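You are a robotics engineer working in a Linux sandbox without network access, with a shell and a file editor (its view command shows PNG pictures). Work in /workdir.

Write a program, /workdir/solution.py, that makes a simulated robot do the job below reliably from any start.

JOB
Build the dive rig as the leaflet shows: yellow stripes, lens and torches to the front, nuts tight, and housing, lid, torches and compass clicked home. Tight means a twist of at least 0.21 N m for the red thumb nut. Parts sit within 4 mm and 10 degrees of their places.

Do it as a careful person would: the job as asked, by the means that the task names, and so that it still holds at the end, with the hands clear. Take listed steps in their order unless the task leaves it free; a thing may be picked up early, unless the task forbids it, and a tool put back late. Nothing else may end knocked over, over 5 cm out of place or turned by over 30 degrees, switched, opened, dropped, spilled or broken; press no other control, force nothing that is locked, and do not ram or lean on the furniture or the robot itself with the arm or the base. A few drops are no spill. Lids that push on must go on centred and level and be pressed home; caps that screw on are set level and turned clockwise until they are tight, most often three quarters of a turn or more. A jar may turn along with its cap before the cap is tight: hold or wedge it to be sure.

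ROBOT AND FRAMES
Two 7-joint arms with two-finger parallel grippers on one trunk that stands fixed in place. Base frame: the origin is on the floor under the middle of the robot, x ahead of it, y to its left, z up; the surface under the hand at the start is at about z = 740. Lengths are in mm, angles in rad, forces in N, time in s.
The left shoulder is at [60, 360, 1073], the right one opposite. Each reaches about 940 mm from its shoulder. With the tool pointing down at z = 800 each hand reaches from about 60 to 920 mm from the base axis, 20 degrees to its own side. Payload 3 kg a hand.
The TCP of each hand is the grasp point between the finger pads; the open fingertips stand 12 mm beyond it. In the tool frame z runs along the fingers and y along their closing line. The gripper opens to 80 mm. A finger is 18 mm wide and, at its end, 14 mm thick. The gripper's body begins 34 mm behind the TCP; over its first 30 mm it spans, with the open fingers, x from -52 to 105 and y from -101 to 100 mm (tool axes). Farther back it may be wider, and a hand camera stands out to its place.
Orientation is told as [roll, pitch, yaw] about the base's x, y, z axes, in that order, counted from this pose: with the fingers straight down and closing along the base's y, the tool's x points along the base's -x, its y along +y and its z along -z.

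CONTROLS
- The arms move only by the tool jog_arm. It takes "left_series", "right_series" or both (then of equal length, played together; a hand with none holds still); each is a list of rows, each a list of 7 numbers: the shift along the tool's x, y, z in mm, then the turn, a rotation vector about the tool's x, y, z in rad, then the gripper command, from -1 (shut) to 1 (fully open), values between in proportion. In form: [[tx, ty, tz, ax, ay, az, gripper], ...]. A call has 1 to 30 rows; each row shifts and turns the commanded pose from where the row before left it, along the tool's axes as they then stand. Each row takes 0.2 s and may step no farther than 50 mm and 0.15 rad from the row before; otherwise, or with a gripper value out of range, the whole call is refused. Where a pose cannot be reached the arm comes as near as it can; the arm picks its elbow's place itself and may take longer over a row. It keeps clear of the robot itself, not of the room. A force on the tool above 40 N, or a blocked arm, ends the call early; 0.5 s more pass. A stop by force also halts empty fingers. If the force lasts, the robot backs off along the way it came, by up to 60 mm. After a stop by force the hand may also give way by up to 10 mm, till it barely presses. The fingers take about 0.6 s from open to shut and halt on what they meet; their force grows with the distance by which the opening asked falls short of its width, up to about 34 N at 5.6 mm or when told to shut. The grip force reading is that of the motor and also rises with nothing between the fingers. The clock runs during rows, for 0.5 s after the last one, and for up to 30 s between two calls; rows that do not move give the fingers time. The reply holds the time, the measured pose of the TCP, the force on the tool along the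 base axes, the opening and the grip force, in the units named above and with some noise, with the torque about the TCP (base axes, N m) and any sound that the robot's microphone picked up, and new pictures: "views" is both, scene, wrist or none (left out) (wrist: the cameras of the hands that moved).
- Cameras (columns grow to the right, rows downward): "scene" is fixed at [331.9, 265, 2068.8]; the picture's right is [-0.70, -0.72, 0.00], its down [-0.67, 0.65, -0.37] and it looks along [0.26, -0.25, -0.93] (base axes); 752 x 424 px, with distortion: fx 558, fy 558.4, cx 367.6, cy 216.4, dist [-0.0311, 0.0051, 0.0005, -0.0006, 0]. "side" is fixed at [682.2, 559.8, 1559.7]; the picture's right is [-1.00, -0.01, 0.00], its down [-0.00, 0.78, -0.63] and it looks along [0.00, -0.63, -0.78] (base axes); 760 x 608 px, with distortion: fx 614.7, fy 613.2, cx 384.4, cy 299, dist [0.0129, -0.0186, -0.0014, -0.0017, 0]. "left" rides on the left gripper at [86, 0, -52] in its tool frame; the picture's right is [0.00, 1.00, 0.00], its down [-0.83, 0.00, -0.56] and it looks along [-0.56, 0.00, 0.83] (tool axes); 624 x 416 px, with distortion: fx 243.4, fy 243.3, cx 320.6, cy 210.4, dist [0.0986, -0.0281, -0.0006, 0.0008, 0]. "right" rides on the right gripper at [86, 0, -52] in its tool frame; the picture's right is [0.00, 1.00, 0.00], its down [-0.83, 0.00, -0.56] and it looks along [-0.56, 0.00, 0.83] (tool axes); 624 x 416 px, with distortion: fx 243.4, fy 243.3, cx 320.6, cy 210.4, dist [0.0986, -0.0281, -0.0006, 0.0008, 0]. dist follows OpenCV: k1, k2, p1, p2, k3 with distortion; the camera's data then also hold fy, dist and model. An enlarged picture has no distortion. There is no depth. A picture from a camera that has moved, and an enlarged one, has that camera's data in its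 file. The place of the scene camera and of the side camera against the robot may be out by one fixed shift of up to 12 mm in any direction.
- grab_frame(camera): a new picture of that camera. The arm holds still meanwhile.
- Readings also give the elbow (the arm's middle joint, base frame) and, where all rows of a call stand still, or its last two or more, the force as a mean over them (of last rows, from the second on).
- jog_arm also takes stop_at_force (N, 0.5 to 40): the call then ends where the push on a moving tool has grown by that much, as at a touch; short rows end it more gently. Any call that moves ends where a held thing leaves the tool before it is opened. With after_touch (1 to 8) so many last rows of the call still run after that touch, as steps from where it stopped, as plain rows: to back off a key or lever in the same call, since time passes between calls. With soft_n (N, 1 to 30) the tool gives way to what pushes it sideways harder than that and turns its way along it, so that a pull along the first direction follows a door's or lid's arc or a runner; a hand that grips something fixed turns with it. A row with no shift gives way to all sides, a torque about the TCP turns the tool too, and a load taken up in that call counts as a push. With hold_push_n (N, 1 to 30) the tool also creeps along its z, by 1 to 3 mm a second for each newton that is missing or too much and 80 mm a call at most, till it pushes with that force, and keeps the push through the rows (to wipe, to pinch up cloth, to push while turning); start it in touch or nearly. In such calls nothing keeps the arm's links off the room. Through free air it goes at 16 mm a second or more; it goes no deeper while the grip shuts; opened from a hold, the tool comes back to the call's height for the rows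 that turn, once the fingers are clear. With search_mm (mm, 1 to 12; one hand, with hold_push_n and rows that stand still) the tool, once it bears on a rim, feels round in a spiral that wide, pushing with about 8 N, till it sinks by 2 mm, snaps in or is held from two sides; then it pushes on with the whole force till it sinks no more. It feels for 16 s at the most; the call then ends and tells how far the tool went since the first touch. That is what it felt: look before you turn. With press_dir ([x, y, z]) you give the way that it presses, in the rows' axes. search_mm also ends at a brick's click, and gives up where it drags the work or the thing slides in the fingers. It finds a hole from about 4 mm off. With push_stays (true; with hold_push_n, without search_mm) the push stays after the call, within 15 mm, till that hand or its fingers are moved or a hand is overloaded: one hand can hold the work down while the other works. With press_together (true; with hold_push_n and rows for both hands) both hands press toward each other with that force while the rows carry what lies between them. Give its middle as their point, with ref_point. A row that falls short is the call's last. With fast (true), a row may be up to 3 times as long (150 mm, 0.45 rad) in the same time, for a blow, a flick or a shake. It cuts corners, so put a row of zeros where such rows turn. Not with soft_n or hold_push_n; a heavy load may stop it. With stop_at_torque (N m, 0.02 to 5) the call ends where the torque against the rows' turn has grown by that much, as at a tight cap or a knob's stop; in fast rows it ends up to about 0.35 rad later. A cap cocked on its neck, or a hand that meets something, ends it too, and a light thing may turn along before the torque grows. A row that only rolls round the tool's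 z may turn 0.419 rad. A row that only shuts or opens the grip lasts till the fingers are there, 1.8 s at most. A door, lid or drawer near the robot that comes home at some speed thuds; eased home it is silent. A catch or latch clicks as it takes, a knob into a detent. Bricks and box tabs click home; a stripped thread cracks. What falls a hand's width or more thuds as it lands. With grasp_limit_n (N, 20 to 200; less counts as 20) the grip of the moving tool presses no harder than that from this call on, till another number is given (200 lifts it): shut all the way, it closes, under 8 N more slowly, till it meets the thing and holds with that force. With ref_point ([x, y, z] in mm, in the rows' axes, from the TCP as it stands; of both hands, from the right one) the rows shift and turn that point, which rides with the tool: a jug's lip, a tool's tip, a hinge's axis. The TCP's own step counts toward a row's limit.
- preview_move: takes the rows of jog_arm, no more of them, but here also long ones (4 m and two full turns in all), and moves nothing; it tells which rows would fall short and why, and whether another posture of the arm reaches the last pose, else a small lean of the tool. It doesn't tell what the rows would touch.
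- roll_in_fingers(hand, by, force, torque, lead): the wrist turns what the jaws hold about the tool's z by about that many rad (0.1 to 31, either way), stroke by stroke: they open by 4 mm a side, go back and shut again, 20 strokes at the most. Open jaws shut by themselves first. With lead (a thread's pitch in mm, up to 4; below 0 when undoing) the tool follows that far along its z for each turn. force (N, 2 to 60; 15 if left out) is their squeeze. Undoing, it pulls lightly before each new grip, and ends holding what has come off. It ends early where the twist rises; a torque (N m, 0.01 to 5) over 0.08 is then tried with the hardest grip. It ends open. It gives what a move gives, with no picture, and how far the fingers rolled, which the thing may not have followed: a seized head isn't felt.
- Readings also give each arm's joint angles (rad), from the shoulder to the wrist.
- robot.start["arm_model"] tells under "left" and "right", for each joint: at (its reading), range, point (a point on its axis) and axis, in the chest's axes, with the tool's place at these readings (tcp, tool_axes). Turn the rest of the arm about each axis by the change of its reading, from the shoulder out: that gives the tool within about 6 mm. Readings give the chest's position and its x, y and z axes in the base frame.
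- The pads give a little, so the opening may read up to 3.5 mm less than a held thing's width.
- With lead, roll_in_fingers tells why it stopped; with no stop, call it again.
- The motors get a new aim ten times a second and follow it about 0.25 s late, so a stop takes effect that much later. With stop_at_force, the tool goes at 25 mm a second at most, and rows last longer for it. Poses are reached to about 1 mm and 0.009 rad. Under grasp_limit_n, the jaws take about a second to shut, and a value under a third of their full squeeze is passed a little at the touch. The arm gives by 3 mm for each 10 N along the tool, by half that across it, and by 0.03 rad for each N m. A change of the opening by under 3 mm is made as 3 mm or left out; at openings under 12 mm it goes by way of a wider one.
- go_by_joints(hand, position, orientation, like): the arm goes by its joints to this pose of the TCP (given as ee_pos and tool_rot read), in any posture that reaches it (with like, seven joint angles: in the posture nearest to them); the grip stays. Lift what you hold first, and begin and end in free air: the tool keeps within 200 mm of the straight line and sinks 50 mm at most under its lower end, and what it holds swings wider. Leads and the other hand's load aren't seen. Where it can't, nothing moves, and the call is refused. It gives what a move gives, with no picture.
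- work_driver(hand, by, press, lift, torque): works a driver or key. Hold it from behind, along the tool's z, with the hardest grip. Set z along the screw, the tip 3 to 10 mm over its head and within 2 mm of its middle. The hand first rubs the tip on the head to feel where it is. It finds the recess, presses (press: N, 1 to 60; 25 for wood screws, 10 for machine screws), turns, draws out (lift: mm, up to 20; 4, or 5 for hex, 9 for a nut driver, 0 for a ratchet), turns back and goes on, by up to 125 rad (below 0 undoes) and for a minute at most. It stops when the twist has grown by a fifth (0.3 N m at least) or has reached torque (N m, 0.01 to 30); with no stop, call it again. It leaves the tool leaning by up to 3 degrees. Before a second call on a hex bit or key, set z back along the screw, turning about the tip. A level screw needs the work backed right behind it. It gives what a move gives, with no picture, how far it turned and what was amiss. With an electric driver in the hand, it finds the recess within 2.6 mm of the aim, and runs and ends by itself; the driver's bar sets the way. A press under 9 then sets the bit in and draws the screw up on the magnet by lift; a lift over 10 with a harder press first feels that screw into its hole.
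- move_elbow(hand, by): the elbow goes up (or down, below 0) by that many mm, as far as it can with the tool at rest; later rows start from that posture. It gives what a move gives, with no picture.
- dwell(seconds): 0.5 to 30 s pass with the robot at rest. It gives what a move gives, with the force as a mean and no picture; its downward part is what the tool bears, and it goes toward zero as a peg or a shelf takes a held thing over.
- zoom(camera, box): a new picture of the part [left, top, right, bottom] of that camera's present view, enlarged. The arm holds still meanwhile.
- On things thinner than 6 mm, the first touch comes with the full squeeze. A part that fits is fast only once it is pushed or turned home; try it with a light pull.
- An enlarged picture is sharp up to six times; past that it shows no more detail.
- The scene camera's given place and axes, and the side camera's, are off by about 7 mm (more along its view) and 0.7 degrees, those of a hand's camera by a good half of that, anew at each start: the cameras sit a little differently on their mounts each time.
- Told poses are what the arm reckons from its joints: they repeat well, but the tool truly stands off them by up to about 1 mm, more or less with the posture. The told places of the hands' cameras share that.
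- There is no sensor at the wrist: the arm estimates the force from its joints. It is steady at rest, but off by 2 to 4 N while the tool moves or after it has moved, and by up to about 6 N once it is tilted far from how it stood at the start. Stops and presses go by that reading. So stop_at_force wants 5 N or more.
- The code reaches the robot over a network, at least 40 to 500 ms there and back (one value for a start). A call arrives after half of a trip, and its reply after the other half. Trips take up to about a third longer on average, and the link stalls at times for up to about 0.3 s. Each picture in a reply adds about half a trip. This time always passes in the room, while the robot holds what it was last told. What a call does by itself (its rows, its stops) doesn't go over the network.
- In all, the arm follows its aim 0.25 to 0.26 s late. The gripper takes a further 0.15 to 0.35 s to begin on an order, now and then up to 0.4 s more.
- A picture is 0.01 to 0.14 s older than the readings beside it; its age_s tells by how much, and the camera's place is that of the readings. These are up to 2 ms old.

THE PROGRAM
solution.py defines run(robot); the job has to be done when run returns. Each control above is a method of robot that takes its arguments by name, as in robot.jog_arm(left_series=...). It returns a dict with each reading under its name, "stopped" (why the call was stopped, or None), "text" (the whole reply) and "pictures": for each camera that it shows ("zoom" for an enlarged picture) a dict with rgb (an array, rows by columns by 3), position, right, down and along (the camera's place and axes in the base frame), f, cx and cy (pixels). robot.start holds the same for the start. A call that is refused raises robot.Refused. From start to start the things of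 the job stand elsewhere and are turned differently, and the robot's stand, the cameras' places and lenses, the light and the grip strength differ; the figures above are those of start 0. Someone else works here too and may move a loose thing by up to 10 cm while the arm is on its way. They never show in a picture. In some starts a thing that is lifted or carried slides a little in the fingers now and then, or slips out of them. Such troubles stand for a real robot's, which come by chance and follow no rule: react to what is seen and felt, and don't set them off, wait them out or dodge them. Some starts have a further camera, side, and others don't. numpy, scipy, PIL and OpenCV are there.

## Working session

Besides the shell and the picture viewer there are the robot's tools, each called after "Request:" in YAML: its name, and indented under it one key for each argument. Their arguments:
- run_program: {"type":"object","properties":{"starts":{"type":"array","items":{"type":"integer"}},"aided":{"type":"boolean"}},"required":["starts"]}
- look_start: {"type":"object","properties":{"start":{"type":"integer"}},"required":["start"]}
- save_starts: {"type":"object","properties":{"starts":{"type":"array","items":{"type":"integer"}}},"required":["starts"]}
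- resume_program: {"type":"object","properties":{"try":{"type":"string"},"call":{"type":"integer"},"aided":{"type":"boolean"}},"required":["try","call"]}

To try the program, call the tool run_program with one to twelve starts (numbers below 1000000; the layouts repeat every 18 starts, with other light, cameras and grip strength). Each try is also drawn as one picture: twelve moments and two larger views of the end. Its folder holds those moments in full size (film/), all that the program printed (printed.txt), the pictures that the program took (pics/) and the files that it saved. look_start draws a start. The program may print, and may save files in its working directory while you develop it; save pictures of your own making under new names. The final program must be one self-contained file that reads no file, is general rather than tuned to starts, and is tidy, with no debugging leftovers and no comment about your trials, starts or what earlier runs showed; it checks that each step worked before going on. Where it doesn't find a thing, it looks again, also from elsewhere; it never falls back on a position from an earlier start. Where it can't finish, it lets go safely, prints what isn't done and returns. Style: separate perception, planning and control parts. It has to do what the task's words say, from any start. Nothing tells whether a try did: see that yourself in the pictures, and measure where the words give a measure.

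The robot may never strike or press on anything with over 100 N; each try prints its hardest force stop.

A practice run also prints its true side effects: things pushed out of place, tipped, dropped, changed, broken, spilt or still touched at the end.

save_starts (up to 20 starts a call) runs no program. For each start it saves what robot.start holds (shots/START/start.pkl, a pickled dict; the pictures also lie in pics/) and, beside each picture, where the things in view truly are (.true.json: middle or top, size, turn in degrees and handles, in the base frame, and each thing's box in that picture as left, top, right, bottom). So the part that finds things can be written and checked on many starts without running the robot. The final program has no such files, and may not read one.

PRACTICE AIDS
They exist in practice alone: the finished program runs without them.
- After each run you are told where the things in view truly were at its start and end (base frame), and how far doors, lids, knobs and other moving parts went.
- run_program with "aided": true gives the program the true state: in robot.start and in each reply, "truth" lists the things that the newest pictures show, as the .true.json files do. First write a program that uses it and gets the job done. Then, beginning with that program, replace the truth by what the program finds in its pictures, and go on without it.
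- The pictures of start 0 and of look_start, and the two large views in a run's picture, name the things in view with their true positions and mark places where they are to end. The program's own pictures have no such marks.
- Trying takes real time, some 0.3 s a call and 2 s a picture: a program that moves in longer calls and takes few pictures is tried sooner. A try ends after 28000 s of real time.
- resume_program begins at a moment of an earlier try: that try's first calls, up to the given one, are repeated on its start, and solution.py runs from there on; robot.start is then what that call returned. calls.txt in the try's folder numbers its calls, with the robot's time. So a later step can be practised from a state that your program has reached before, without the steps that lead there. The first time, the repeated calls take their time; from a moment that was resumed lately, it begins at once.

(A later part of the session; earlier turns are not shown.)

```bash
cd /workdir; cat src/22_hand.py src/23_kinds.py src/30_view.py src/31_fit.py
```

```text
# The hand, in the tool frame.

CAMERA_MOUNT = pose(86.4, 0, -52, yaw=pi / 2, roll=-0.5975)

# Edges of the pad and of the link of one finger, with y from the pad's face.
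FINGER_EDGES = np.array([
    [[7.79, 1.57, 11.55], [7.89, 8.37, 11.61]], [[8.64, 9.35, 9.79], [8.75, 9.35, -3.51]],
    [[7.00, 7.93, -4.59], [-7.00, 7.91, -4.62]], [[-8.73, 7.42, -4.24], [-8.62, 0.93, -4.12]],
    [[-9.09, 0.17, -3.22], [-9.31, 0.16, 1.43]], [[8.89, 16.33, -5.76], [10.27, 27.14, -24.29]],
    [[8.99, 8.91, -6.25], [9.95, 16.09, -18.61]], [[-9.13, 8.72, -5.91], [-9.87, 14.29, -15.67]]])
PAD_EDGES = 5


def finger_wire(opening):
    lines = []
    for number, (a, b) in enumerate(FINGER_EDGES + [0, opening / 2, 0]):
        colour = BLACK if number < PAD_EDGES else ANY
        lines += [(a, b, colour), (b * [1, -1, 1], a * [1, -1, 1], colour)]
    return Wire(lines, [1.0, 0.0, -1.0])


def finger_solids(opening):
    """Pad, link and carrier of both fingers."""
    solids = []
    for side in (pose(), pose(yaw=pi)):
        face = side @ pose(y=opening / 2)
        solids += [slab(ANY, (18.4, 14.6), (-4.8, 12), at=face @ pose(y=7.1)),
                   slab(ANY, (19, 8), (-26, 1), at=face @ pose(y=11.7, z=-3.5, roll=0.535)),
                   slab(ANY, (20, 16), (-36, -21), at=face @ pose(y=23))]
    return solids


@lru_cache(maxsize=None)
def finger_shape(opening):
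    return Shape(finger_solids(opening), spacing=20)


# Palm, its thick middle, plug, camera, the camera's bracket, flange and wrist.
HAND_SOLIDS = [
    slab(ANY, (40, 203), (-100, -34), 8), slab(ANY, (64, 130), (-110, -62), 25),
    slab(ANY, (34, 38), (-82, -42), at=pose(-35)), slab(ANY, (35, 28), (-72, -34), at=pose(87.5)),
    slab(ANY, (70, 28), (-110, -58), at=pose(50)), slab(ANY, (96, 96), (-170, -110), 48),
    slab(ANY, (120, 120), (-280, -170), 60)]


@lru_cache(maxsize=None)
def hand_points():
    return np.concatenate([Shape(HAND_SOLIDS[:5], 3.2).shell, Shape(HAND_SOLIDS[5:], 5.0).shell])


@lru_cache(maxsize=None)
def finger_points(opening):
    return Shape(finger_solids(opening), 2.0).shell


def distance_to(solids, points):
    """The least distance from points to solids of upright walls."""
    least = np.inf
    for solid in solids:
        radius, z = np.array(solid.profile, float).T
        local = apply(inv(solid.at), points)
        out = box_distance(local[:, :2], 0, np.array(solid.core)) - radius.max()
        least = min(least, box_distance(np.c_[out, local[:, 2]], [-1e3, z.mean()], [1e3, np.ptp(z) / 2]).min())
    return least


@dataclass(eq=False)
class Kind:
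    """A kind of thing: how many there are, and what it is known by.

    turns is the number of headings at which it looks the same (0: it is round);
    foot is its height over the tray's floor where a holder carries it.
    """
    name: str
    count: int
    key: int
    turns: int = 1
    foot: float = 0.0

    @cached_property
    def shape(self):
        return Shape(SOLIDS[self.name], 2.0 if self.count else 4.0)


KINDS = {kind.name: kind for kind in (
    Kind("first tray", 0, BEIGE), Kind("second tray", 0, BEIGE), Kind("leaflet", 0, WHITE),
    Kind("base", 1, BLUE), Kind("bar", 1, BLUE, foot=7), Kind("float", 2, YELLOW, 0),
    Kind("nut", 2, RED, 0), Kind("lid", 1, TEAL, 2), Kind("filter", 1, ORANGE, 2, foot=2),
    Kind("torch", 2, RED, foot=4), Kind("camera", 1, RED), Kind("grip", 2, BLACK, 0),
    Kind("compass", 1, BLACK), Kind("housing", 1, BLACK), Kind("weight", 2, STEEL, 0))}
# ----------------------------------------------------------------------------
# Perception: pictures
# ----------------------------------------------------------------------------

# Hue (degrees), its tolerance, and the least saturation of the coloured parts.
HUES = {BLUE: (217, 13, 0.42), YELLOW: (46, 9, 0.42), RED: (1, 8, 0.42),
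        ORANGE: (21, 7, 0.45), TEAL: (185, 13, 0.32)}


def ramp(value, zero, one):
    return np.clip((value - zero) / (one - zero), 0, 1)


class View:
    """A picture, with the place and lens of its camera."""

    def __init__(self, picture, place=None, grey=None):
        self.rgb = np.asarray(picture["rgb"])
        self.pose = place
        self.focal = np.array([picture["f"], picture.get("fy", picture["f"])], float)
        self.centre = np.array([picture["cx"], picture["cy"]], float)
        self.grey = np.percentile(self.rgb[::4, ::4], 70, axis=(0, 1)) if grey is None else grey
        self.size = np.array(self.rgb.shape[1::-1])
        self.blockers = []
        if picture.get("dist") is not None:
            K = np.array([[self.focal[0], 0, self.centre[0]],
                          [0, self.focal[1], self.centre[1]], [0, 0, 1]])
            self.rgb = cv2.undistort(self.rgb, K, np.array(picture["dist"], float))

    def pixels(self, local):
        """Where points, given in the camera's frame, show in the picture."""
        return local[..., :2] / np.maximum(local[..., 2:], 1.0) * self.focal + self.centre

    def project(self, points):
        return self.pixels(apply(inv(self.pose), points))

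    def inside(self, uv, margin=3):
        return ((uv > margin) & (uv < self.size - 1 - margin)).all(axis=-1)

    def on_plane(self, uv, z):
        """The points at height z that show at these pixels."""
        rays = np.c_[(uv - self.centre) / self.focal, np.ones(len(uv))] @ self.pose[:3, :3].T
        reach = (z - self.pose[2, 3]) / np.minimum(rays[:, 2], -1e-3)
        return self.pose[:3, 3] + rays * reach[:, None]

    @cached_property
    def balanced(self):
        """The picture, smoothed and scaled so that the table top is grey 1."""
        return cv2.GaussianBlur(self.rgb.astype(np.float32), (0, 0), 0.7) / self.grey.astype(np.float32)

    @cached_property
    def tone(self):
        """Brightness on a scale on which dark and light edges count alike."""
        return np.sqrt(self.balanced + np.float32(0.04))

    @cached_property
    def colours(self):
        """For each pixel and each of COLOURS, how well they match (0 to 1)."""
        hue, sat, value = cv2.split(cv2.cvtColor(self.balanced, cv2.COLOR_RGB2HSV))
        out = np.ones(hue.shape + (len(COLOURS),), np.float32)
        for colour, (middle, width, least) in HUES.items():
            off = np.abs((hue - middle + 180) % 360 - 180)
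            out[..., colour] = (ramp(off, 1.5 * width, width) * ramp(sat, least - 0.15, least)
                                * ramp(value * sat, 0.04, 0.09))
        dull = ramp(value * sat, 0.36, 0.24)
        out[..., BLACK] = ramp(value, 0.65, 0.48) * ramp(value * sat, 0.15, 0.09)
        out[..., WHITE] = dull * ramp(value, 0.5, 0.75)
        out[..., STEEL] = out[..., CLEAR] = dull * ramp(value, 0.25, 0.45)
        warm = ramp(np.abs(hue - 42), 25, 15)
        out[..., BEIGE] = warm * ramp(sat, 0.06, 0.1) * ramp(sat, 0.4, 0.3) * ramp(value, 0.3, 0.5)
        return out

    def lookup(self, image, uv, *layer):
        col = np.clip(np.rint(uv[..., 0]).astype(int), 0, self.size[0] - 1)
        row = np.clip(np.rint(uv[..., 1]).astype(int), 0, self.size[1] - 1)
        return image[(row, col, *layer)]

    def match(self, uv, colour):
        """How well the pixels at uv match the colours that are expected there."""
        return self.lookup(self.colours, uv, colour)

    def covered(self, things, margin=2):
        """A mask of the pixels that the hand or these (shape, pose) pairs cover."""
        mask = np.zeros(self.rgb.shape[:2], np.uint8)
        for shape, T in list(things) + self.blockers:
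            faces = apply(inv(self.pose) @ T, shape.triangles[shape.opaque])
            corners = self.pixels(faces[faces[..., 2].min(axis=1) > 5])
            for face in np.rint(corners[self.inside(corners, -150).any(axis=1)]).astype(np.int32):
                cv2.fillConvexPoly(mask, face, 1)
        return cv2.dilate(mask, np.ones((2 * margin + 1,) * 2, np.uint8)) > 0


def hidden(points, blockers, slack=1.5):
    """Which points (camera frame) lie behind one of the (shape, pose, glass) blockers."""
    out = np.zeros(len(points), bool)
    if not len(points):
        return out
    depth = np.maximum(points[:, 2], 1.0)
    uv = points[:, :2] / depth[:, None]
    low, high = uv.min(axis=0), uv.max(axis=0)
    for shape, T, see_through in blockers:
        middle = apply(T, shape.middle)
        if middle[2] - shape.radius > depth.max() or middle[2] + shape.radius < 0:
            continue
        eye = inv(T)[:3, 3]
        front = np.einsum("ij,ij->i", shape.facing, eye - shape.triangles[:, 0]) > 0
        faces = apply(T, shape.triangles[front & (shape.opaque | (not see_through))])
        faces = faces[faces[..., 2].max(axis=1) > 5]
        flat = faces[..., :2] / np.maximum(faces[..., 2:], 1.0)
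        behind = faces[..., 2:].min(axis=1) < 1
        lo, hi = np.where(behind, -np.inf, flat.min(axis=1)), np.where(behind, np.inf, flat.max(axis=1))
        near = ((hi > low) & (lo < high)).all(axis=1)
        faces, lo, hi = faces[near], lo[near], hi[near]
        i, k = np.nonzero((uv[:, :1] > lo[:, 0]) & (uv[:, :1] < hi[:, 0])
                          & (uv[:, 1:] > lo[:, 1]) & (uv[:, 1:] < hi[:, 1]))
        sides = np.cross(faces[:, [1, 2, 0]], faces[:, [2, 0, 1]])
        sides /= np.einsum("ij,ij->i", sides[:, 0], faces[:, 0])[:, None, None] + 1e-18
        weights = np.einsum("ijk,ik->ij", sides[k], points[i])
        out[i[(weights > 0).all(axis=1) & (weights.sum(axis=1) * (1 - slack / depth[i]) > 1)]] = True
    return out


def thinned(indices, most):
    if len(indices) <= most:
        return indices
    return indices[np.linspace(0, len(indices) - 1, most).astype(int)]


class Sighting:
    """The edges and surface of a shape that a view should show at a pose.

    The pose leads from the shape to the camera; blockers are (shape, pose)
    pairs, likewise in the camera's frame.
    """

    def __init__(self, view, shape, T, blockers=(), most=700):
        self.view, self.shape, self.T = view, shape, T
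        self.blockers = [(shape, T, False)] + [(s, P, True) for s, P in blockers]
        self.eye = inv(T)[:3, 3]
        ray = self.eye - shape.edge
        left = np.einsum("ij,ij->i", shape.left, ray) > 0
        right = np.einsum("ij,ij->i", shape.right, ray) > 0
        chosen = np.flatnonzero((left != right) | (left & shape.crease))
        chosen = thinned(chosen, 3 * most)
        self.in_picture = float(view.inside(view.pixels(apply(T, shape.edge[chosen]))).mean())
        chosen = self._seen(shape.edge, chosen, most)
        self.index, self.points = chosen, shape.edge[chosen]
        self.uv = view.pixels(apply(T, self.points))
        ahead = view.pixels(apply(T, self.points + 0.1 * shape.tangent[chosen]))
        self.along = unit(ahead - self.uv)
        self.across = np.c_[self.along[:, 1], -self.along[:, 0]]
        facing = np.c_[left[chosen], right[chosen]]
        self.sides = np.where(facing, shape.edge_colours[chosen], ANY)
        self.rim = facing[:, 0] != facing[:, 1]

    def _seen(self, points, chosen, most):
        local = apply(self.T, points[chosen])
        chosen = thinned(chosen[self.view.inside(self.view.pixels(local)) & (local[:, 2] > 10)], most)
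        return chosen[~hidden(apply(self.T, points[chosen]), self.blockers)]

    def colour_matches(self):
        """For each colour that should show: how well it does, and at how many points."""
        shape, out = self.shape, []
        square = np.einsum("ij,ij->i", shape.normal, unit(self.eye - shape.surface)) > 0.25
        groups = [thinned(np.flatnonzero(square & (shape.colour == colour)), 120)
                  for colour in np.unique(shape.colour)]
        if groups:
            chosen = self._seen(shape.surface, np.concatenate(groups), 1000)
            colours = shape.colour[chosen]
            match = self.view.match(self.view.pixels(apply(self.T, shape.surface[chosen])), colours)
            out = [(match[colours == c].mean(), (colours == c).sum()) for c in np.unique(colours)]
        return np.array(out).reshape(-1, 2)

    def scan(self, reach):
        """Look across each edge, reach pixels to either side, for edges in the picture.

        Leaves the steps at which they were found and their strength.
        """
        steps = np.arange(-reach - 2, reach + 3, dtype=np.float32)
        line = self.uv[:, None] + steps[None, :, None] * self.across[:, None]
        rows = []
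        for side in (-2.0, -1.0, 0.0, 1.0, 2.0):
            at = (line + side * self.along[:, None]).astype(np.float32)
            rows.append(cv2.remap(self.view.tone, at[..., 0], at[..., 1], cv2.INTER_LINEAR,
                                  borderMode=cv2.BORDER_REPLICATE))
        mean = sum(rows) / 5
        slope = norm(mean[:, 2:] - mean[:, :-2], axis=2) / 2
        askew = norm(rows[3] - rows[1], axis=2)[:, 2:-2] / 2
        before, here, after = slope[:, :-2], slope[:, 1:-1], slope[:, 2:]
        peak = (here >= before) & (here > after)
        strength = peak * ramp(here, 0.004, 0.02) * ramp(here / (askew + 0.004), 1.0, 2.5)
        line = line[:, 2:-2]
        for side, sign in ((0, 2.0), (1, -2.0)):
            probe = line + sign * self.across[:, None]
            strength *= 0.3 + 0.7 * self.view.match(probe, self.sides[:, side, None])
        self.strength = strength * self.view.inside(line)
        self.steps = steps[2:-2] + 0.5 * peak * (before - after) / (before - 2 * here + after - 1e-9)
        self.reach = reach

    def nearest(self, shift, width):
        """The picture's edge near each shifted model edge, and how sure it is."""
        off = self.steps - shift[:, None]
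        weight = self.strength * np.exp(-0.5 * (off / width) ** 2)
        total = weight.sum(axis=1)
        return (weight * off).sum(axis=1) / (total + 1e-9), total / (total + 0.15)

    def shifts(self, T):
        """How far each edge moves across itself when the pose becomes T."""
        return np.einsum("ij,ij->i", self.view.pixels(apply(T, self.points)) - self.uv, self.across)
# ----------------------------------------------------------------------------
# Perception: fitting shapes to pictures
# ----------------------------------------------------------------------------

@dataclass
class Fit:
    """Fitted numbers, with the shares of edges and of colours that agree."""
    x: np.ndarray
    edges: float
    colours: float
    count: int
    in_picture: float
    spread: np.ndarray
    pose: np.ndarray = None

    @property
    def score(self):
        return self.edges * self.colours

    @property
    def holds(self):
        """Whether the fit is good enough for a thing that is expected there."""
        return self.edges > 0.42 and self.colours > 0.5 and self.count > 30


def coarse_step(sightings, slopes, x, sigma):
    """The best of many trial steps, from wide to narrow, for edges that move linearly."""
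    rng = np.random.default_rng(0)
    chosen = [thinned(np.arange(len(s.uv)), 320 // len(sightings) + 20) for s in sightings]
    J = np.concatenate([slope[c] for slope, c in zip(slopes, chosen)]) * sigma
    strength = np.concatenate([s.strength[c] for s, c in zip(sightings, chosen)])
    reach, rows = sightings[0].reach, np.arange(len(J))
    best, scale = np.zeros((1, len(x))), 1.2
    swing = float(np.sqrt((J ** 2).sum(axis=1).mean()))
    while True:
        width = max(0.2 * scale * swing, 1.0)
        table = gaussian_filter1d(strength, width, axis=1, mode="constant") * width * 2.5
        table = np.pad(np.minimum(table, 1), ((0, 0), (1, 1)))
        trials = np.r_[best, best[rng.integers(len(best), size=2000)]
                       + scale * rng.standard_normal((2000, len(x)))]
        column = np.clip(np.rint(trials @ J.T).astype(int) + reach + 1, 0, 2 * reach + 2)
        score = table[rows, column].mean(axis=1) - 0.002 * ((trials + x / sigma) ** 2).sum(axis=1)
        best = trials[np.argsort(-score)[:40]]
        if scale * swing < 1.5:
            return best[0] * sigma
        scale *= 0.55


def fit(layout, sigma, rounds=3, search=True):
    """The numbers at which shapes agree best with the edges in their pictures.

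    layout(x) lists (view, shape, pose, blockers) as Sighting takes them; sigma
    tells how far each number may be from zero.
    """
    sigma = np.asarray(sigma, float)
    x = np.zeros(len(sigma))
    for turn in range(rounds):
        sightings = [Sighting(*entry) for entry in layout(x)]
        used = [k for k, s in enumerate(sightings) if len(s.uv) > 3]
        sightings = [sightings[k] for k in used]
        if not sightings:
            return Fit(x, 0.0, 0.0, 0, 0.0, sigma)
        probes = [layout(x + 0.01 * step) for step in np.diag(sigma)]
        slopes = [np.column_stack([s.shifts(p[k][2]) for p in probes]) / (0.01 * sigma)
                  for k, s in zip(used, sightings)]
        J = np.concatenate(slopes)
        wide = search and turn < 2
        narrow = 1.0 if turn == 0 else 0.3
        swing = np.percentile(norm(J * sigma, axis=1), 80)
        for s in sightings:
            s.scan(int(np.clip(2.5 * narrow * swing, 7, 90)) if wide else 7)
        step = coarse_step(sightings, slopes, x * narrow, sigma * narrow) if wide else 0 * x
        for width in (2.0, 1.5, 1.2, 1.0, 1.0, 0.8, 0.8, 0.8):
            found = [s.nearest(slope @ step, width) for s, slope in zip(sightings, slopes)]
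            off, weight = (np.concatenate(c) for c in zip(*found))
            H = J.T @ (J * weight[:, None]) + np.diag(4 / sigma ** 2)
            step = step + np.linalg.solve(H, J.T @ (weight * off) - 4 * (x + step) / sigma ** 2)
        x = x + step
    match, count = np.concatenate([s.colour_matches() for s in sightings]).T
    count = np.minimum(count, 15)
    return Fit(x, float(weight.mean() / 0.85), float(match @ count / max(count.sum(), 1)), len(weight),
               max(s.in_picture for s in sightings), 2 * np.sqrt(np.diag(np.linalg.inv(H))))


def fit_pose(views, bodies, sigma, others=(), frame=None, **options):
    """Refine the pose of the first of some (shape, pose) bodies that move as one.

    sigma is given for shifts along and turns about the axes of frame (if left
    out, the first body's axes at its middle). others are bodies that may hide them.
    """
    shape, guess = bodies[0]
    frame = guess @ pose(*shape.middle) if frame is None else frame
    sigma = np.asarray(sigma, float)
    free = sigma > 0
    cameras = [inv(view.pose) for view in views]
    blockers = [[(s, C @ T) for s, T in list(others) + view.blockers] for view, C in zip(views, cameras)]

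    def motion(x):
        step = np.zeros(6)
        step[free] = x
        return frame @ twist(step) @ inv(frame)

    def layout(x):
        entries = []
        for view, C, fixed in zip(views, cameras, blockers):
            moved = [(s, C @ motion(x) @ T) for s, T in bodies]
            entries += [(view, *body, fixed + moved[:k] + moved[k + 1:]) for k, body in enumerate(moved)]
        return entries

    result = fit(layout, sigma[free], **options)
    result.pose = motion(result.x) @ guess
    return result


def camera_mount(shots):
    """A hand camera's pose on its tool, from (view, opening) shots of the fingers."""
    wires = [(view, finger_wire(opening)) for view, opening in shots]
    result = fit(lambda x: [(view, wire, inv(CAMERA_MOUNT @ twist(x)), []) for view, wire in wires],
                 [3, 3, 6, 0.008, 0.008, 0.008])
    TRACE("mount", result.x.round(3), result.edges)
    return CAMERA_MOUNT @ twist(result.x) if result.edges > 0.5 else None
```

```bash
cd /workdir; cat src/32_find.py src/33_scene.py
```

```text
# ----------------------------------------------------------------------------
# Perception: finding things
# ----------------------------------------------------------------------------

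class Template:
    """The coloured surface of a shape in one resting pose, for trying many places at once."""

    def __init__(self, shape, rest, key):
        points, normals = apply(rest, shape.surface), shape.normal @ rest[:3, :3].T
        upper = normals[:, 2] > -0.3
        colours = [c for c in np.unique(shape.colour[upper]) if c not in (ANY, CLEAR, STEEL)]
        groups = [thinned(np.flatnonzero(upper & (shape.colour == c)), 90 if c == key else 30)
                  for c in colours]
        chosen = np.concatenate(groups)
        self.points, self.normals, self.colour = points[chosen], normals[chosen], shape.colour[chosen]
        self.groups = (self.colour[:, None] == np.array(colours)).astype(float)
        self.say = np.where(np.array(colours) == key, 2.0, 1.0)
        self.anchors = self.points[self.colour == key]
        self.radius = norm(self.points[:, :2], axis=1).max()

    @staticmethod
    def turned(points, yaw):
        c, s = np.cos(yaw)[:, None], np.sin(yaw)[:, None]
        x, y, z = points[..., 0], points[..., 1], points[..., 2]
        return np.stack([c * x - s * y, s * x + c * y, z + 0 * c], axis=-1)

    def spread(self, points, places, z):
        return self.turned(points, places[:, 2]) + (places * [1, 1, 0] + z * UP)[:, None]

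    def scores(self, view, places, z):
        """How well the picture's colours agree with each (x, y, yaw)."""
        points = self.spread(self.points, places, z)
        toward = unit(view.pose[:3, 3] - points)
        seen = np.maximum((self.turned(self.normals, places[:, 2]) * toward).sum(axis=-1), 0)
        uv = view.project(points)
        match = np.where(view.inside(uv, 0), view.match(uv, self.colour), 0.5)
        shown = seen @ self.groups
        say = self.say * np.minimum(shown / self.groups.sum(axis=0) * 6, 1)
        return ((seen * match) @ self.groups / (shown + 1e-9) * say).sum(axis=1) / (say.sum(axis=1) + 1e-9)

    def best_place(self, view, pixels, z, yaws):
        """The place, with a yaw in the given range, that best explains a patch of key colour."""
        rng = np.random.default_rng(0)
        anchors = self.anchors[rng.integers(len(self.anchors), size=900)]
        yaw = rng.uniform(*yaws, size=len(anchors))
        spots = view.on_plane(pixels[rng.integers(len(pixels), size=len(yaw))], z + anchors[:, 2])
        places = np.c_[(spots - self.turned(anchors[:, None], yaw)[:, 0])[:, :2], yaw]
        for step in np.geomspace(self.radius / 5, 0.8, 6):
            places = places[np.argsort(-self.scores(view, places, z))[:20]]
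            spread = step * np.array([1, 1, min(1.5 / self.radius, np.ptp(yaws))])
            places = np.r_[places, np.repeat(places, 12, axis=0) + spread * rng.standard_normal((240, 3))]
        scores = self.scores(view, places, z)
        return places[scores.argmax()], scores.max()


class TrayTemplate(Template):
    """A tray is known by being beige just inside its rim and not just outside."""

    def __init__(self, shape):
        super().__init__(shape, pose(), BEIGE)
        rings = [along_ring(outline(shape.high[:2] - 20, 20 + gap)[0], 20)[0] for gap in (-12, -4, 4, 12)]
        self.inner, self.outer = (np.c_[np.r_[a, b], np.full(len(a) + len(b), 6.0)]
                                  for a, b in (rings[:2], rings[2:]))

    def scores(self, view, places, z):
        shares = []
        for ring in (self.inner, self.outer):
            uv = view.project(self.spread(ring, places, z))
            shares.append(np.where(view.inside(uv, 0), view.match(uv, BEIGE), 0.3).mean(axis=1))
        return shares[0] - 0.7 * shares[1]


class OutlineTemplate(Template):
    """A thing of the table's colour is known by its even top, which ends at its outline."""

    def __init__(self, shape, rest, key):
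        super().__init__(shape, rest, key)
        points, side = along_ring(outline(shape.high[:2] - 5, 5)[0], 4)
        out = outline((0, 0), 1)[1][side]
        self.rings = [np.c_[points + gap * out, np.full(len(points), shape.high[2])] for gap in (-3.5, 1.5)]

    def scores(self, view, places, z):
        inner, outer = (view.lookup(view.tone, view.project(self.spread(ring, places, z))).mean(axis=-1)
                        for ring in self.rings)
        top = np.median(inner, axis=1, keepdims=True)
        agree = ramp(np.abs(inner - top), 0.05, 0.01) * ramp(np.abs(outer - top), -0.04, 0.06)
        return super().scores(view, places, z) * (0.2 + 0.8 * agree.mean(axis=1))


def patches(view, colour, taken, least):
    """The pixels of each patch of a colour that is not yet accounted for."""
    mask = ((view.colours[..., colour] > 0.5) & ~taken).astype(np.uint8)
    joined = cv2.morphologyEx(mask, cv2.MORPH_CLOSE, np.ones((5, 5), np.uint8))
    count, labels, stats, _ = cv2.connectedComponentsWithStats(joined)
    for label in range(1, count):
        if stats[label, cv2.CC_STAT_AREA] >= least:
            yield np.argwhere((labels == label) & (mask > 0))[:, ::-1].astype(float)


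def ring_centres(view, radii, z, taken, most=4):
    """The likeliest middles of concentric circles that lie level at height z."""
    corners = view.on_plane(view.size * np.array([[0, 0], [0, 1], [1, 0], [1, 1]]), z)[:, :2]
    low = np.maximum(corners.min(axis=0), view.pose[:2, 3] - 400)
    high = np.minimum(corners.max(axis=0), view.pose[:2, 3] + 500)
    grid = np.stack(np.meshgrid(*map(np.arange, low, high), [z], indexing="ij"), axis=-1)[:, :, 0]
    uv = view.project(grid).astype(np.float32)
    level = cv2.remap(view.tone.mean(axis=2), uv[..., 0], uv[..., 1], cv2.INTER_LINEAR)
    free = cv2.remap((~taken).astype(np.float32), uv[..., 0], uv[..., 1], cv2.INTER_NEAREST)
    gx, gy = np.gradient(cv2.GaussianBlur(level, (0, 0), 0.8))
    ways = (gx + 1j * gy) ** 2 / (gx ** 2 + gy ** 2 + 0.006 ** 2) * free * view.inside(uv)
    reach = int(max(radii)) + 3
    offset = np.add.outer(np.arange(-reach, reach + 1), 1j * np.arange(-reach, reach + 1))
    kernel = sum(np.exp(-0.5 * (np.abs(offset) - r) ** 2) / r ** 0.5 for r in radii)
    kernel = kernel / kernel.sum() * np.exp(2j * np.angle(offset))
    votes = cv2.filter2D(ways.real, -1, kernel.real) + cv2.filter2D(ways.imag, -1, kernel.imag)
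    for _ in range(most):
        i, j = np.unravel_index(votes.argmax(), votes.shape)
        if votes[i, j] < 0.2:
            return
        yield grid[i, j]
        votes[max(i - 15, 0):i + 15, max(j - 15, 0):j + 15] = 0


# ----------------------------------------------------------------------------
# Perception: the scene
# ----------------------------------------------------------------------------

SURE = 0.5


@dataclass(eq=False)
class Thing:
    kind: Kind
    pose: np.ndarray
    mounted: bool = False

    @property
    def body(self):
        return self.kind.shape, self.pose

    @property
    def middle(self):
        return apply(self.pose, self.kind.shape.middle)


class Scene:
    """What is known of the things on the table."""

    def __init__(self):
        self.fixtures = []
        self.things = []

    def named(self, name, mounted=False):
        return [t for t in self.things if t.kind.name == name and t.mounted == mounted]

    def missing(self, kind):
        return kind.count - sum(t.kind is kind for t in self.things)

    def bodies(self, but=()):
        return [t.body for t in self.things if t not in but]

    @property
    def bench(self):
        """The place, in front of the trays, at which the rig is built facing the robot."""
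        return pose(self.fixtures[0].pose[0, 3] - 250, 0, TABLE, -pi / 2)

    def floor(self, point):
        for tray in self.fixtures[:2]:
            if (np.abs(apply(inv(tray.pose), point)[:2]) < tray.kind.shape.high[:2]).all():
                return TABLE + TRAY_FLOOR
        return TABLE

    def on_table(self, point):
        """Whether a point is on the table in front of the leaflet."""
        sheet = self.fixtures[2]
        x, y, _ = apply(inv(sheet.pose), point)
        return y < (-8 if abs(x) < sheet.kind.shape.high[0] else 120) and point[0] > 250

    def find_fixtures(self, views):
        """Find the two trays, which face the robot, and the leaflet behind them."""
        trays = []
        for kind, side in ((KINDS["first tray"], 1), (KINDS["second tray"], -1)):
            template = TrayTemplate(kind.shape)
            found = [(*template.best_place(view, pixels, TABLE, (-pi / 2 - 0.1, -pi / 2 + 0.1)), view)
                     for view in views for pixels in patches(view, BEIGE, view.covered([]), 3000)
                     if side * view.on_plane(pixels, TABLE)[:, 1].mean() > 0]
            (x, y, yaw), score, view = max(found, key=lambda f: f[1], default=((0, 0, 0), 0, None))
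            if score < 0.35:
                return False
            result = fit_pose([view], [(kind.shape, pose(x, y, TABLE, yaw))], [1, 1, 0, 0, 0, 0.006])
            TRACE(kind.name, score, result)
            trays.append(Thing(kind, result.pose))
        x, y, _ = (trays[0].pose[:3, 3] + trays[1].pose[:3, 3]) / 2
        sheet = Thing(KINDS["leaflet"], pose(x + 180, y - 54, TABLE, -pi / 2))
        result = fit_pose(views, [sheet.body], [5, 3, 0, 0, 0, 0.01])
        TRACE("leaflet", result)
        if result.edges > 0.5:
            sheet.pose = result.pose
        self.fixtures = trays + [sheet]
        return True

    def guesses(self, view, kind, taken):
        """Poses at which a thing of this kind may stand, going by one picture."""
        if kind.key == STEEL:
            for x, y, _ in ring_centres(view, (22.5, 5.7), TABLE + 13.5, taken):
                yield pose(x, y, TABLE)
            return
        template = (OutlineTemplate if kind.name == "camera" else Template)(kind.shape, pose(), kind.key)
        z = TABLE + TRAY_FLOOR + kind.foot
        for pixels in patches(view, kind.key, taken, 12):
            spots = view.on_plane(pixels, z + template.anchors[:, 2].mean())
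            size = norm(spots - spots.mean(axis=0), axis=1).max()
            wanted = norm(template.anchors - template.anchors.mean(axis=0), axis=1).max()
            if not 0.3 * wanted < size < 2 * wanted + 45 or not self.on_table(spots.mean(axis=0)):
                continue
            yaws = (0, 2 * pi / kind.turns if kind.turns else 0)
            (x, y, yaw), score = template.best_place(view, pixels, z, yaws)
            if score > 0.5:
                yield pose(x, y, z, yaw)
                if kind.key == BLUE:
                    yield pose(x, y, z, yaw + pi)

    def refit(self, views, kind, guess, but=(), loose=1.0):
        """The pose of a thing that rests about as guessed."""
        yaw = loose * 2.5 / kind.shape.radius if kind.turns else 0
        if kind.name == "bar":
            sigma = [2.5 * loose, 2.5 * loose, 4, 0.12, 0.03, yaw]
        else:
            sigma = [2 * loose, 2 * loose, 0.3, 0, 0, yaw]
            guess = raised(guess, self.floor(guess[:3, 3]) + kind.foot - guess[2, 3])
        return fit_pose(views, [(kind.shape, guess)], sigma, self.bodies(but))

    def settled(self, view, kind, guess):
        """A guess, set down on what carries it and fitted to the picture."""
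        floor = self.floor(guess[:3, 3]) + kind.foot
        ray = apply(guess, kind.shape.middle) - view.pose[:3, 3]
        return self.refit([view], kind, shifted(guess, ray * (floor - guess[2, 3]) / ray[2]))

    def overlaps(self, kind, T):
        """Whether a thing at this pose would be where another one is known to be."""
        middle = apply(T, kind.shape.middle)
        return any(norm(apply(t.pose, t.kind.shape.surface) - middle, axis=1).min() < 10
                   or norm(t.middle - middle) < 18 for t in self.things)

    def find(self, views):
        """Add the things that the pictures show and that are not yet known."""
        for kind in KINDS.values():
            if not self.missing(kind):
                continue
            fits = [self.settled(view, kind, guess) for view in views
                    for guess in self.guesses(view, kind, view.covered(self.bodies()))]
            for result in sorted(fits, key=lambda f: -f.score * f.in_picture):
                good = (result.score > SURE and result.in_picture > 0.5 and result.count > 20
                        and self.on_table(result.pose[:3, 3]) and not self.overlaps(kind, result.pose))
                if good and self.missing(kind):
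                    TRACE("found", kind.name, result)
                    self.things.append(Thing(kind, result.pose))

    def confirm(self, views, thing):
        """Bring a loose thing's pose up to date, or forget it if it is no longer there."""
        result = self.refit(views, thing.kind, thing.pose, but=[thing])
        if result.score < SURE:
            again = self.refit(views, thing.kind, thing.pose, but=[thing], loose=3.0)
            result = max(result, again, key=lambda f: f.score)
        TRACE("confirm", thing.kind.name, result)
        if result.score >= SURE and result.count > 20:
            thing.pose = result.pose
            return True
        if result.count > 60 and result.in_picture > 0.6:
            self.things.remove(thing)
        return False

    def confirm_round(self, views, thing):
        """Confirm a thing and the loose things next to it; take in those that have come there."""
        seen = self.confirm(views, thing)
        for other in list(self.things):
            if other is not thing and not other.mounted and norm(other.middle - thing.middle) < 140:
                self.confirm(views, other)
        self.find(views[:1])
        return seen

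    def follow_rig(self, views, loose=1.0):
        """Bring the pose of the rig, with all that is on it, up to date."""
        plates = self.named("base", True) + self.named("bar", True)
        result = fit_pose(views, [t.body for t in plates], loose * np.array([2, 2, 1.2, 0, 0, 0.015]),
                          self.bodies(but=plates))
        TRACE("rig", result)
        if not result.holds:
            return False
        motion = result.pose @ inv(plates[0].pose)
        for thing in self.things:
            if thing.mounted:
                thing.pose = motion @ thing.pose
        return True

    def follow_carrier(self, views, thing):
        """Take up the play that a part has in its seat on the rig."""
        result = fit_pose(views, [thing.body], [0.6, 0.6, 0.3, 0, 0, 0.6 / thing.kind.shape.radius],
                          self.bodies(but=[thing]))
        TRACE("carrier", thing.kind.name, result)
        if result.holds:
            thing.pose = result.pose

    def follow_held(self, views, thing, tool):
        """Bring the pose of a thing in the fingers up to date; the pads keep it centred and square."""
        roll = 0.04 if thing.kind.name == "compass" else 0.008
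        for loose in (1, 4):
            sigma = [1.5 * loose, 0.3, 1.5 * loose, 0.008 * loose, 0.04 * loose, roll]
            result = fit_pose(views, [thing.body], sigma, self.bodies(but=[thing]), frame=tool)
            TRACE("held", thing.kind.name, result)
            if result.holds:
                thing.pose = result.pose
                return True
        return False
```

```bash
cd /workdir; cat src/40_reach.py src/41_grasps.py src/42_steps.py
```

```text
# ----------------------------------------------------------------------------
# Planning: what an arm reaches, and what the hand would touch
# ----------------------------------------------------------------------------

class Linkage:
    """An arm's joints, for telling which tool poses it reaches with the elbow up."""

    def __init__(self, model, chest):
        self.rest = np.array(model["at"])
        self.low, self.high = np.array(model["range"]).T
        self.points = apply(chest, model["point"])
        self.axes = unit(np.array(model["axis"]) @ chest[:3, :3].T)
        self.tcp = apply(chest, model["tcp"])
        self.tool_axes = np.array(model["tool_axes"]) @ chest[:3, :3].T
        self.side = np.sign(self.points[0, 1])

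    def _chain(self, angles):
        """The tool's place and axes, and each joint's axis and point, for many postures."""
        R, shift, axes, points = np.tile(np.eye(3), (len(angles), 1, 1)), 0.0, [], []
        for k, turn in enumerate((angles - self.rest).T):
            axes.append(R @ self.axes[k])
            points.append(R @ self.points[k] + shift)
            R = R @ Rotation.from_rotvec(turn[:, None] * self.axes[k]).as_matrix()
            shift = points[-1] - R @ self.points[k]
        return R @ self.tcp + shift, R @ self.tool_axes.T, np.stack(axes, 1), np.stack(points, 1)

    def postures(self, tools):
        """Joint angles for each tool pose, and by how many mm they miss it."""
        angles = np.tile(self.rest * [1, 1, 0, 1, 0, 1, 1], (len(tools), 1))
        freedom = np.array([1, 1, 0.15, 1, 1, 1, 0])
        for _ in range(22):
            tcp, R, axes, points = self._chain(angles)
            miss = np.c_[tools[:, :3, 3] - tcp, 200 * (tools[:, :3, 2] - R[:, :, 2])]
            J = np.concatenate([np.cross(axes, tcp[:, None] - points),
                                200 * np.cross(axes, R[:, None, :, 2])], axis=2) * freedom[:, None]
            step = np.linalg.solve(J @ J.swapaxes(1, 2) + 100 * np.eye(7), J @ miss[..., None])[..., 0]
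            angles = angles + freedom * step / np.maximum(np.abs(step).max(axis=1, keepdims=True) / 0.3, 1)
        roll = np.arctan2((tools[:, :3, 0] * R[:, :, 1]).sum(axis=1), (tools[:, :3, 0] * R[:, :, 0]).sum(axis=1))
        middle = (self.low[6] + self.high[6]) / 2
        angles[:, 6] = middle + wrap(angles[:, 6] + np.sign(self.axes[6] @ self.tool_axes[2]) * roll - middle)
        return angles, norm(miss, axis=1)

    def strain(self, tools):
        """A cost for each tool pose: 0 where it is easy, infinite where it is out of reach."""
        angles, miss = self.postures(tools)
        margin = np.minimum(angles - self.low, self.high - angles).min(axis=1)
        across = -self.side * tools[:, 1, 3]
        cost = 2 * ramp(angles[:, 3], 1.1, 0.65) + ramp(margin, 0.45, 0.15) + ramp(across, -100, 200)
        return np.where((miss < 1) & (angles[:, 3] > 0.65) & (margin > 0.15) & (across < 200), cost, np.inf)

    def turn_to(self, start, angles, goal):
        """The change of yaw from one tool pose to another that keeps the wrist in its range."""
        bearing = [np.arctan2(*(T[:2, 3] - self.points[0, :2])[::-1]) for T in (start, goal)]
        wrist = self.postures(goal[None])[0][0, 6] - angles[6]
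        likely = bearing[1] - bearing[0] + np.sign(self.axes[6, 2]) * wrist
        return likely + wrap(bearings(goal)[3] - bearings(start)[3] - likely)


def tool_at(x, y, z, yaw=0.0, pitch=0.0, roll=0.0):
    return pose(x, y, z, yaw, pitch, roll) @ TOOL_DOWN


def bearings(tool):
    """The six numbers from which tool_at makes this pose."""
    return np.r_[tool[:3, 3], Rotation.from_matrix((tool @ TOOL_DOWN)[:3, :3]).as_euler("xyz")[::-1]]


class Relief:
    """The height of what stands on the table, on a grid of millimetres.

    Each layer has a wider margin round things than the one before. The hand
    comes and goes straight up and down, so it is clear where it is above them.
    """
    MARGINS = (1.5, 3, 6, 12)
    CORNER, SIZE = np.array([150, -850]), np.array([1000, 1700])
    CLUTTER = 85.0

    def __init__(self, scene, but=()):
        top = np.zeros(self.SIZE, np.float32)
        for shape, T in scene.bodies(but) + [f.body for f in scene.fixtures]:
            points = apply(T, shape.skin)
            points = points[points[:, 2] > TABLE + TRAY_FLOOR + 0.5]
            np.maximum.at(top, self.cells(points), points[:, 2])
        top = cv2.morphologyEx(top, cv2.MORPH_CLOSE, np.ones((5, 5), np.uint8))
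        self.layers = []
        for before, margin in zip((0,) + self.MARGINS, self.MARGINS):
            width = 2 * (int(margin + 0.5) - int(before + 0.5)) + 1
            top = cv2.dilate(top, cv2.getStructuringElement(cv2.MORPH_ELLIPSE, (width, width)))
            self.layers.append(top + margin / 2)
        self.floor = np.full(self.SIZE, TABLE, np.float32)
        sides = []
        for tray in scene.fixtures[:2]:
            rim = apply(tray.pose, np.c_[outline(tray.kind.shape.high[:2], 0, 1)[0], np.zeros(8)])
            cv2.fillConvexPoly(self.floor, np.int32(self.cells(rim))[::-1].T.copy(), TABLE + TRAY_FLOOR)
            sides.extend(self.cells(rim)[1])
        for beyond in (np.s_[:, :min(sides) - 15], np.s_[:, max(sides) + 15:]):
            for layer in self.layers[2:]:
                layer[beyond] = np.maximum(layer[beyond], TABLE + self.CLUTTER)

    def cells(self, points):
        return tuple(np.clip(np.rint(points[:, :2] - self.CORNER).astype(int), 0, self.SIZE - 1).T)

    def lack(self, points, over_floor):
        """For each layer, how far these points would have to rise to be clear."""
        cells = self.cells(points)
        floor = (self.floor[cells] + over_floor - points[:, 2]).max()
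        return np.array([max((layer[cells] - points[:, 2]).max(), floor) for layer in self.layers])

    def hand_lack(self, tool, opening):
        """The lack of the fingers and that of the rest of the hand."""
        return np.array([self.lack(apply(tool, finger_points(opening)), 1.0),
                         self.lack(apply(tool, hand_points()), 6.0)])

    @staticmethod
    def crowding(lack):
        """The cost of the margins that the hand does not keep."""
        weights = np.array([[np.inf, 2.0, 0.8, 0.3], [np.inf, 4.0, 1.5, 0.6]])
        return float(weights[lack > 1e-3].sum())

    def cruise(self, way, opening, load):
        """The least height of the TCP at which hand and load pass over things all along a way."""
        points = np.concatenate([finger_points(opening)[::3], hand_points()[::2], load])
        return max(T[2, 3] + self.lack(apply(T, points), 15.0)[-1] for T in way) + 12


# ----------------------------------------------------------------------------
# Planning: grasps
# ----------------------------------------------------------------------------

PAD_MIDDLE = 3.5
WIDEST = 80
ACROSS, ALONG = (0.0,), (pi / 2,)
ALL_ROUND = tuple(np.arange(12) * pi / 12)
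PITCHES = np.r_[np.arange(-21, 21) * 0.15, 0.225, -0.225, 0.375]

# Where the pads may hold a thing: its width there, the headings of the closing
# line (0: along the thing's y) and the pads' middle as lists of x, y and z, best first.
PINCHES = {
    "base": [(48, ACROSS, (0, 8, -8, 10, -10), (4,), (23.5, 24.2))],
    "housing": [(38, ACROSS, (0, 3, -3, 6, -6), (0,), (29, 32, 34.5))],
    "camera": [(26, ACROSS, (0, 6, -6, 12, -12), (0,), (37, 40, 30, 22)),
               (64, ALONG, (0,), (0,), (37, 40, 30, 22))],
    "lid": [(38, ACROSS, (0, 4, -4, 8, -8), (0,), (9.8, 11.2, 12.5, 13.5))],
    "filter": [(4, ACROSS, (0, 5, -5, 10, -10), (0,), (38.5, 40.5, 35))],
    "weight": [(46, ACROSS, (0,), (0,), (9.8, 11.2, 12.5, 13.5))],
    "grip": [(29.4, ACROSS, (0,), (0,), (76, 79, 70))],
    "bar": [(35.8, ACROSS, (0, 8, -8, 16, -16), (0,), (6, 8, 9.8, 11))],
    "nut": [(29.8, ACROSS, (0,), (0,), (11, 12.5, 14))],
    "compass": [(29.8, ALL_ROUND, (0,), (0,), (15, 16.5, 17.5))],
    "float": [(35.8, ACROSS, (0,), (0,), (32, 36, 26))],
    "torch": [(29.8, ALONG, (0,), (2, 6), (44, 47))],
}


@dataclass(eq=False)
class Grasp:
    """The tool's pose in the frame of the thing that it holds."""
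    kind: Kind
    tool: np.ndarray
    width: float
    cost: float = 0.0

    @cached_property
    def fouling(self):
        """The cost of the hand's nearness to the thing itself."""
        points = apply(inv(self.tool), self.kind.shape.skin)
        fingers = distance_to(finger_solids(self.width + 2), points)
        hand = distance_to(HAND_SOLIDS, points)
        return 4 * ramp(hand, 9, 2) + ramp(fingers, 0.8, 0.3) if fingers > 0.3 and hand > 2 else np.inf


@lru_cache(maxsize=None)
def grasps(kind):
    found = []
    for width, headings, xs, ys, zs in PINCHES[kind.name]:
        flips = (0, pi) if kind.turns == 1 else (0,)
        for x, y, (rank, z), yaw, flip, pitch in product(xs, ys, enumerate(zs), headings, flips, PITCHES):
            tool = pose(x, y, z, yaw + flip, pitch) @ TOOL_DOWN @ pose(z=-PAD_MIDDLE)
            cost = 0.07 * (abs(x) + abs(y - ys[0])) + 0.25 * rank + 0.02 * max(width - 50, 0)
            found.append(Grasp(kind, tool, width, cost))
    return found


def symmetries(kind):
    """The turns of a thing that leave it the same."""
    count = kind.turns or 24
    return np.array([pose(yaw=2 * pi * k / count) for k in range(count)])


def tilt(tools):
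    """How far tools lean from pointing straight down."""
    return np.arccos(np.clip(-tools[..., 2, 2], -1, 1))


@dataclass
class Pick:
    """How to take a thing: the tool's pose in its frame, and the fingers' opening before."""
    tool: np.ndarray
    opening: float
    cost: float


@dataclass
class Place:
    """Where a thing comes to rest, and how far above that the fingers let go."""
    goal: np.ndarray
    drop: float
    cost: float


@dataclass
class Transfer:
    arm: object
    grasp: Grasp
    pick: Pick
    place: Place
    cost: float


class Planner:
    """Plans how one thing gets from where it is to another place."""
    LET_GO = 8

    def __init__(self, scene, thing, but=()):
        self.kind, self.thing = thing.kind, thing
        self.relief = Relief(scene, but=[thing, *but])
        self.turns = symmetries(thing.kind)
        self.bench = scene.bench[0, 3]

    def picks(self, start, grasp, strains):
        openings = [(min(round(grasp.width + extra), WIDEST), cost) for extra, cost in ((16, 0), (7, 1))]
        for turn, strain in zip(self.turns, strains):
            for opening, cost in openings if strain < np.inf else ():
                crowding = Relief.crowding(self.relief.hand_lack(start @ turn @ grasp.tool, opening))
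                yield Pick(turn @ grasp.tool, opening, strain + cost + crowding)
                if crowding < 1:
                    break

    def places(self, goal, tool, width, slide, strains):
        """Ways to set down what the tool holds; it may slide down the last bit by itself."""
        for turn, strain in zip(self.turns, strains):
            if strain < np.inf:
                lack = self.relief.hand_lack(goal @ turn @ tool, min(round(width + self.LET_GO), WIDEST))
                for drop in {0.0, *lack[(lack > 0) & (lack < slide)]}:
                    yield Place(goal @ turn, drop, strain + Relief.crowding(lack - drop) + 0.05 * drop)

    def strains(self, arm, T, tools):
        """The strain of each tool pose (in the thing's frame) at each of the thing's turns."""
        poses = (T @ self.turns[None] @ np.asarray(tools)[:, None]).reshape(-1, 4, 4)
        strain = np.full(len(poses), np.inf)
        level = np.abs(poses[:, 2, 1]) < 0.45
        strain[level] = arm.linkage.strain(poses[level]) + 0.1 * np.abs(poses[level, 0, 1])
        return strain.reshape(len(tools), -1)

    def transfer(self, arms, goal, slide=0.0, most_tilt=1.1, start=None):
        """The best way to bring the thing to the goal in one grasp, or None."""
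        start = self.thing.pose if start is None else start
        tools = np.array([g.tool for g in grasps(self.kind)])
        first, last = tilt(start @ self.turns[:, None] @ tools).min(axis=0), tilt(goal @ tools)
        limit = min(0.62 + lean(inv(start) @ goal), 1.1)
        usable = np.flatnonzero((first < limit) & (last < min(limit, most_tilt)))
        options = []
        for arm in arms if len(usable) else ():
            for k, here, there in zip(usable, self.strains(arm, start, tools[usable]),
                                      self.strains(arm, goal, tools[usable])):
                own = grasps(self.kind)[k].cost + 1.2 * (first[k] + last[k])
                options.append((own + here.min() + there.min(), own, arm, grasps(self.kind)[k], here, there))
        best = Transfer(None, None, None, None, np.inf)
        for least, own, arm, grasp, here, there in sorted(options, key=lambda option: option[0]):
            if least >= best.cost:
                break
            if least + grasp.fouling >= best.cost:
                continue
            place = cheapest(self.places(goal, grasp.tool, grasp.width, slide, there))
            pick = place and cheapest(self.picks(start, grasp, here))
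            if pick and own + grasp.fouling + pick.cost + place.cost < best.cost:
                place.goal = place.goal @ grasp.tool @ inv(pick.tool)
                best = Transfer(arm, grasp, pick, place, own + grasp.fouling + pick.cost + place.cost)
        return best if best.arm else None

    def place_held(self, arm, tool, width, goal, slide):
        """The best way to bring the thing to the goal as the hand now holds it, or None."""
        return cheapest(self.places(goal, tool, width, slide, self.strains(arm, goal, [tool])[0]))

    def has_room(self, T):
        """Whether the thing could stand at this pose on the bare table."""
        points = apply(T, self.kind.shape.skin)
        cells = self.relief.cells(points)
        return max(self.relief.layers[-1][cells].max(), self.relief.floor[cells].max()) < TABLE + 1

    def resting_places(self):
        """Free places on the table at which the thing could be set down, one list for each side."""
        for side in (1, -1):
            spots = [pose(x, side * y, TABLE) for y in (250, 300, 350, 400) for x in self.bench + np.array([0, 40, -35])]
            for yaw in (-pi / 2, 0, pi / 2, pi)[:4 // (self.kind.turns or 4)]:
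                rest = next((T @ pose(yaw=yaw) for T in spots if self.has_room(T @ pose(yaw=yaw))), None)
                if rest is not None:
                    yield rest

    def by_way_of_table(self, arms, goal, slide, most_tilt):
        """The first of two transfers that bring the thing to the goal with a new grasp between."""
        routes = []
        for rest in self.resting_places():
            first = self.transfer(arms, rest)
            onward = first and self.transfer(arms, goal, slide, most_tilt, start=rest)
            if onward:
                routes.append((first.cost + onward.cost, first))
        return min(routes, key=lambda route: route[0], default=(0, None))[1]


def cheapest(options):
    return min((option for option in options if option.cost < np.inf), key=lambda o: o.cost, default=None)


# ----------------------------------------------------------------------------
# Planning: the steps of the leaflet
# ----------------------------------------------------------------------------

@dataclass(eq=False)
class Step:
    """A part's seat in the frame of the part that carries it.

    entry is the height over the seat at which the two first meet; slide is how
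    far the part may slide down by itself where the hand cannot follow.
    """
    part: str
    carrier: str
    seat: np.ndarray
    entry: float
    slide: float = 0.0
    clicks: bool = False
    screws: bool = False
    hides_rig: bool = False


STEPS = [
    Step("housing", "base", pose(y=4, z=12), 8, clicks=True),
    Step("camera", "housing", pose(z=4), 34, slide=16),
    Step("lid", "housing", pose(z=38), 10, clicks=True),
    Step("filter", "housing", pose(y=-23.5, z=13), 23, slide=19),
    *[Step("weight", "base", T @ pose(z=12), 119, slide=90) for T in both(POST)],
    *[Step("grip", "base", T @ pose(z=24), 107, slide=8) for T in both(POST)],
    Step("bar", "base", pose(z=108), 23, hides_rig=True),
    *[Step("nut", "base", T @ pose(z=116), 15, screws=True) for T in both(POST)],
    Step("compass", "bar", pose(z=3), 5, clicks=True),
    *[Step("float", "bar", T @ pose(z=8), 27) for T in both(PIN)],
    *[Step("torch", "bar", T, 8, clicks=True) for T in both(SOCKET)],
]
```

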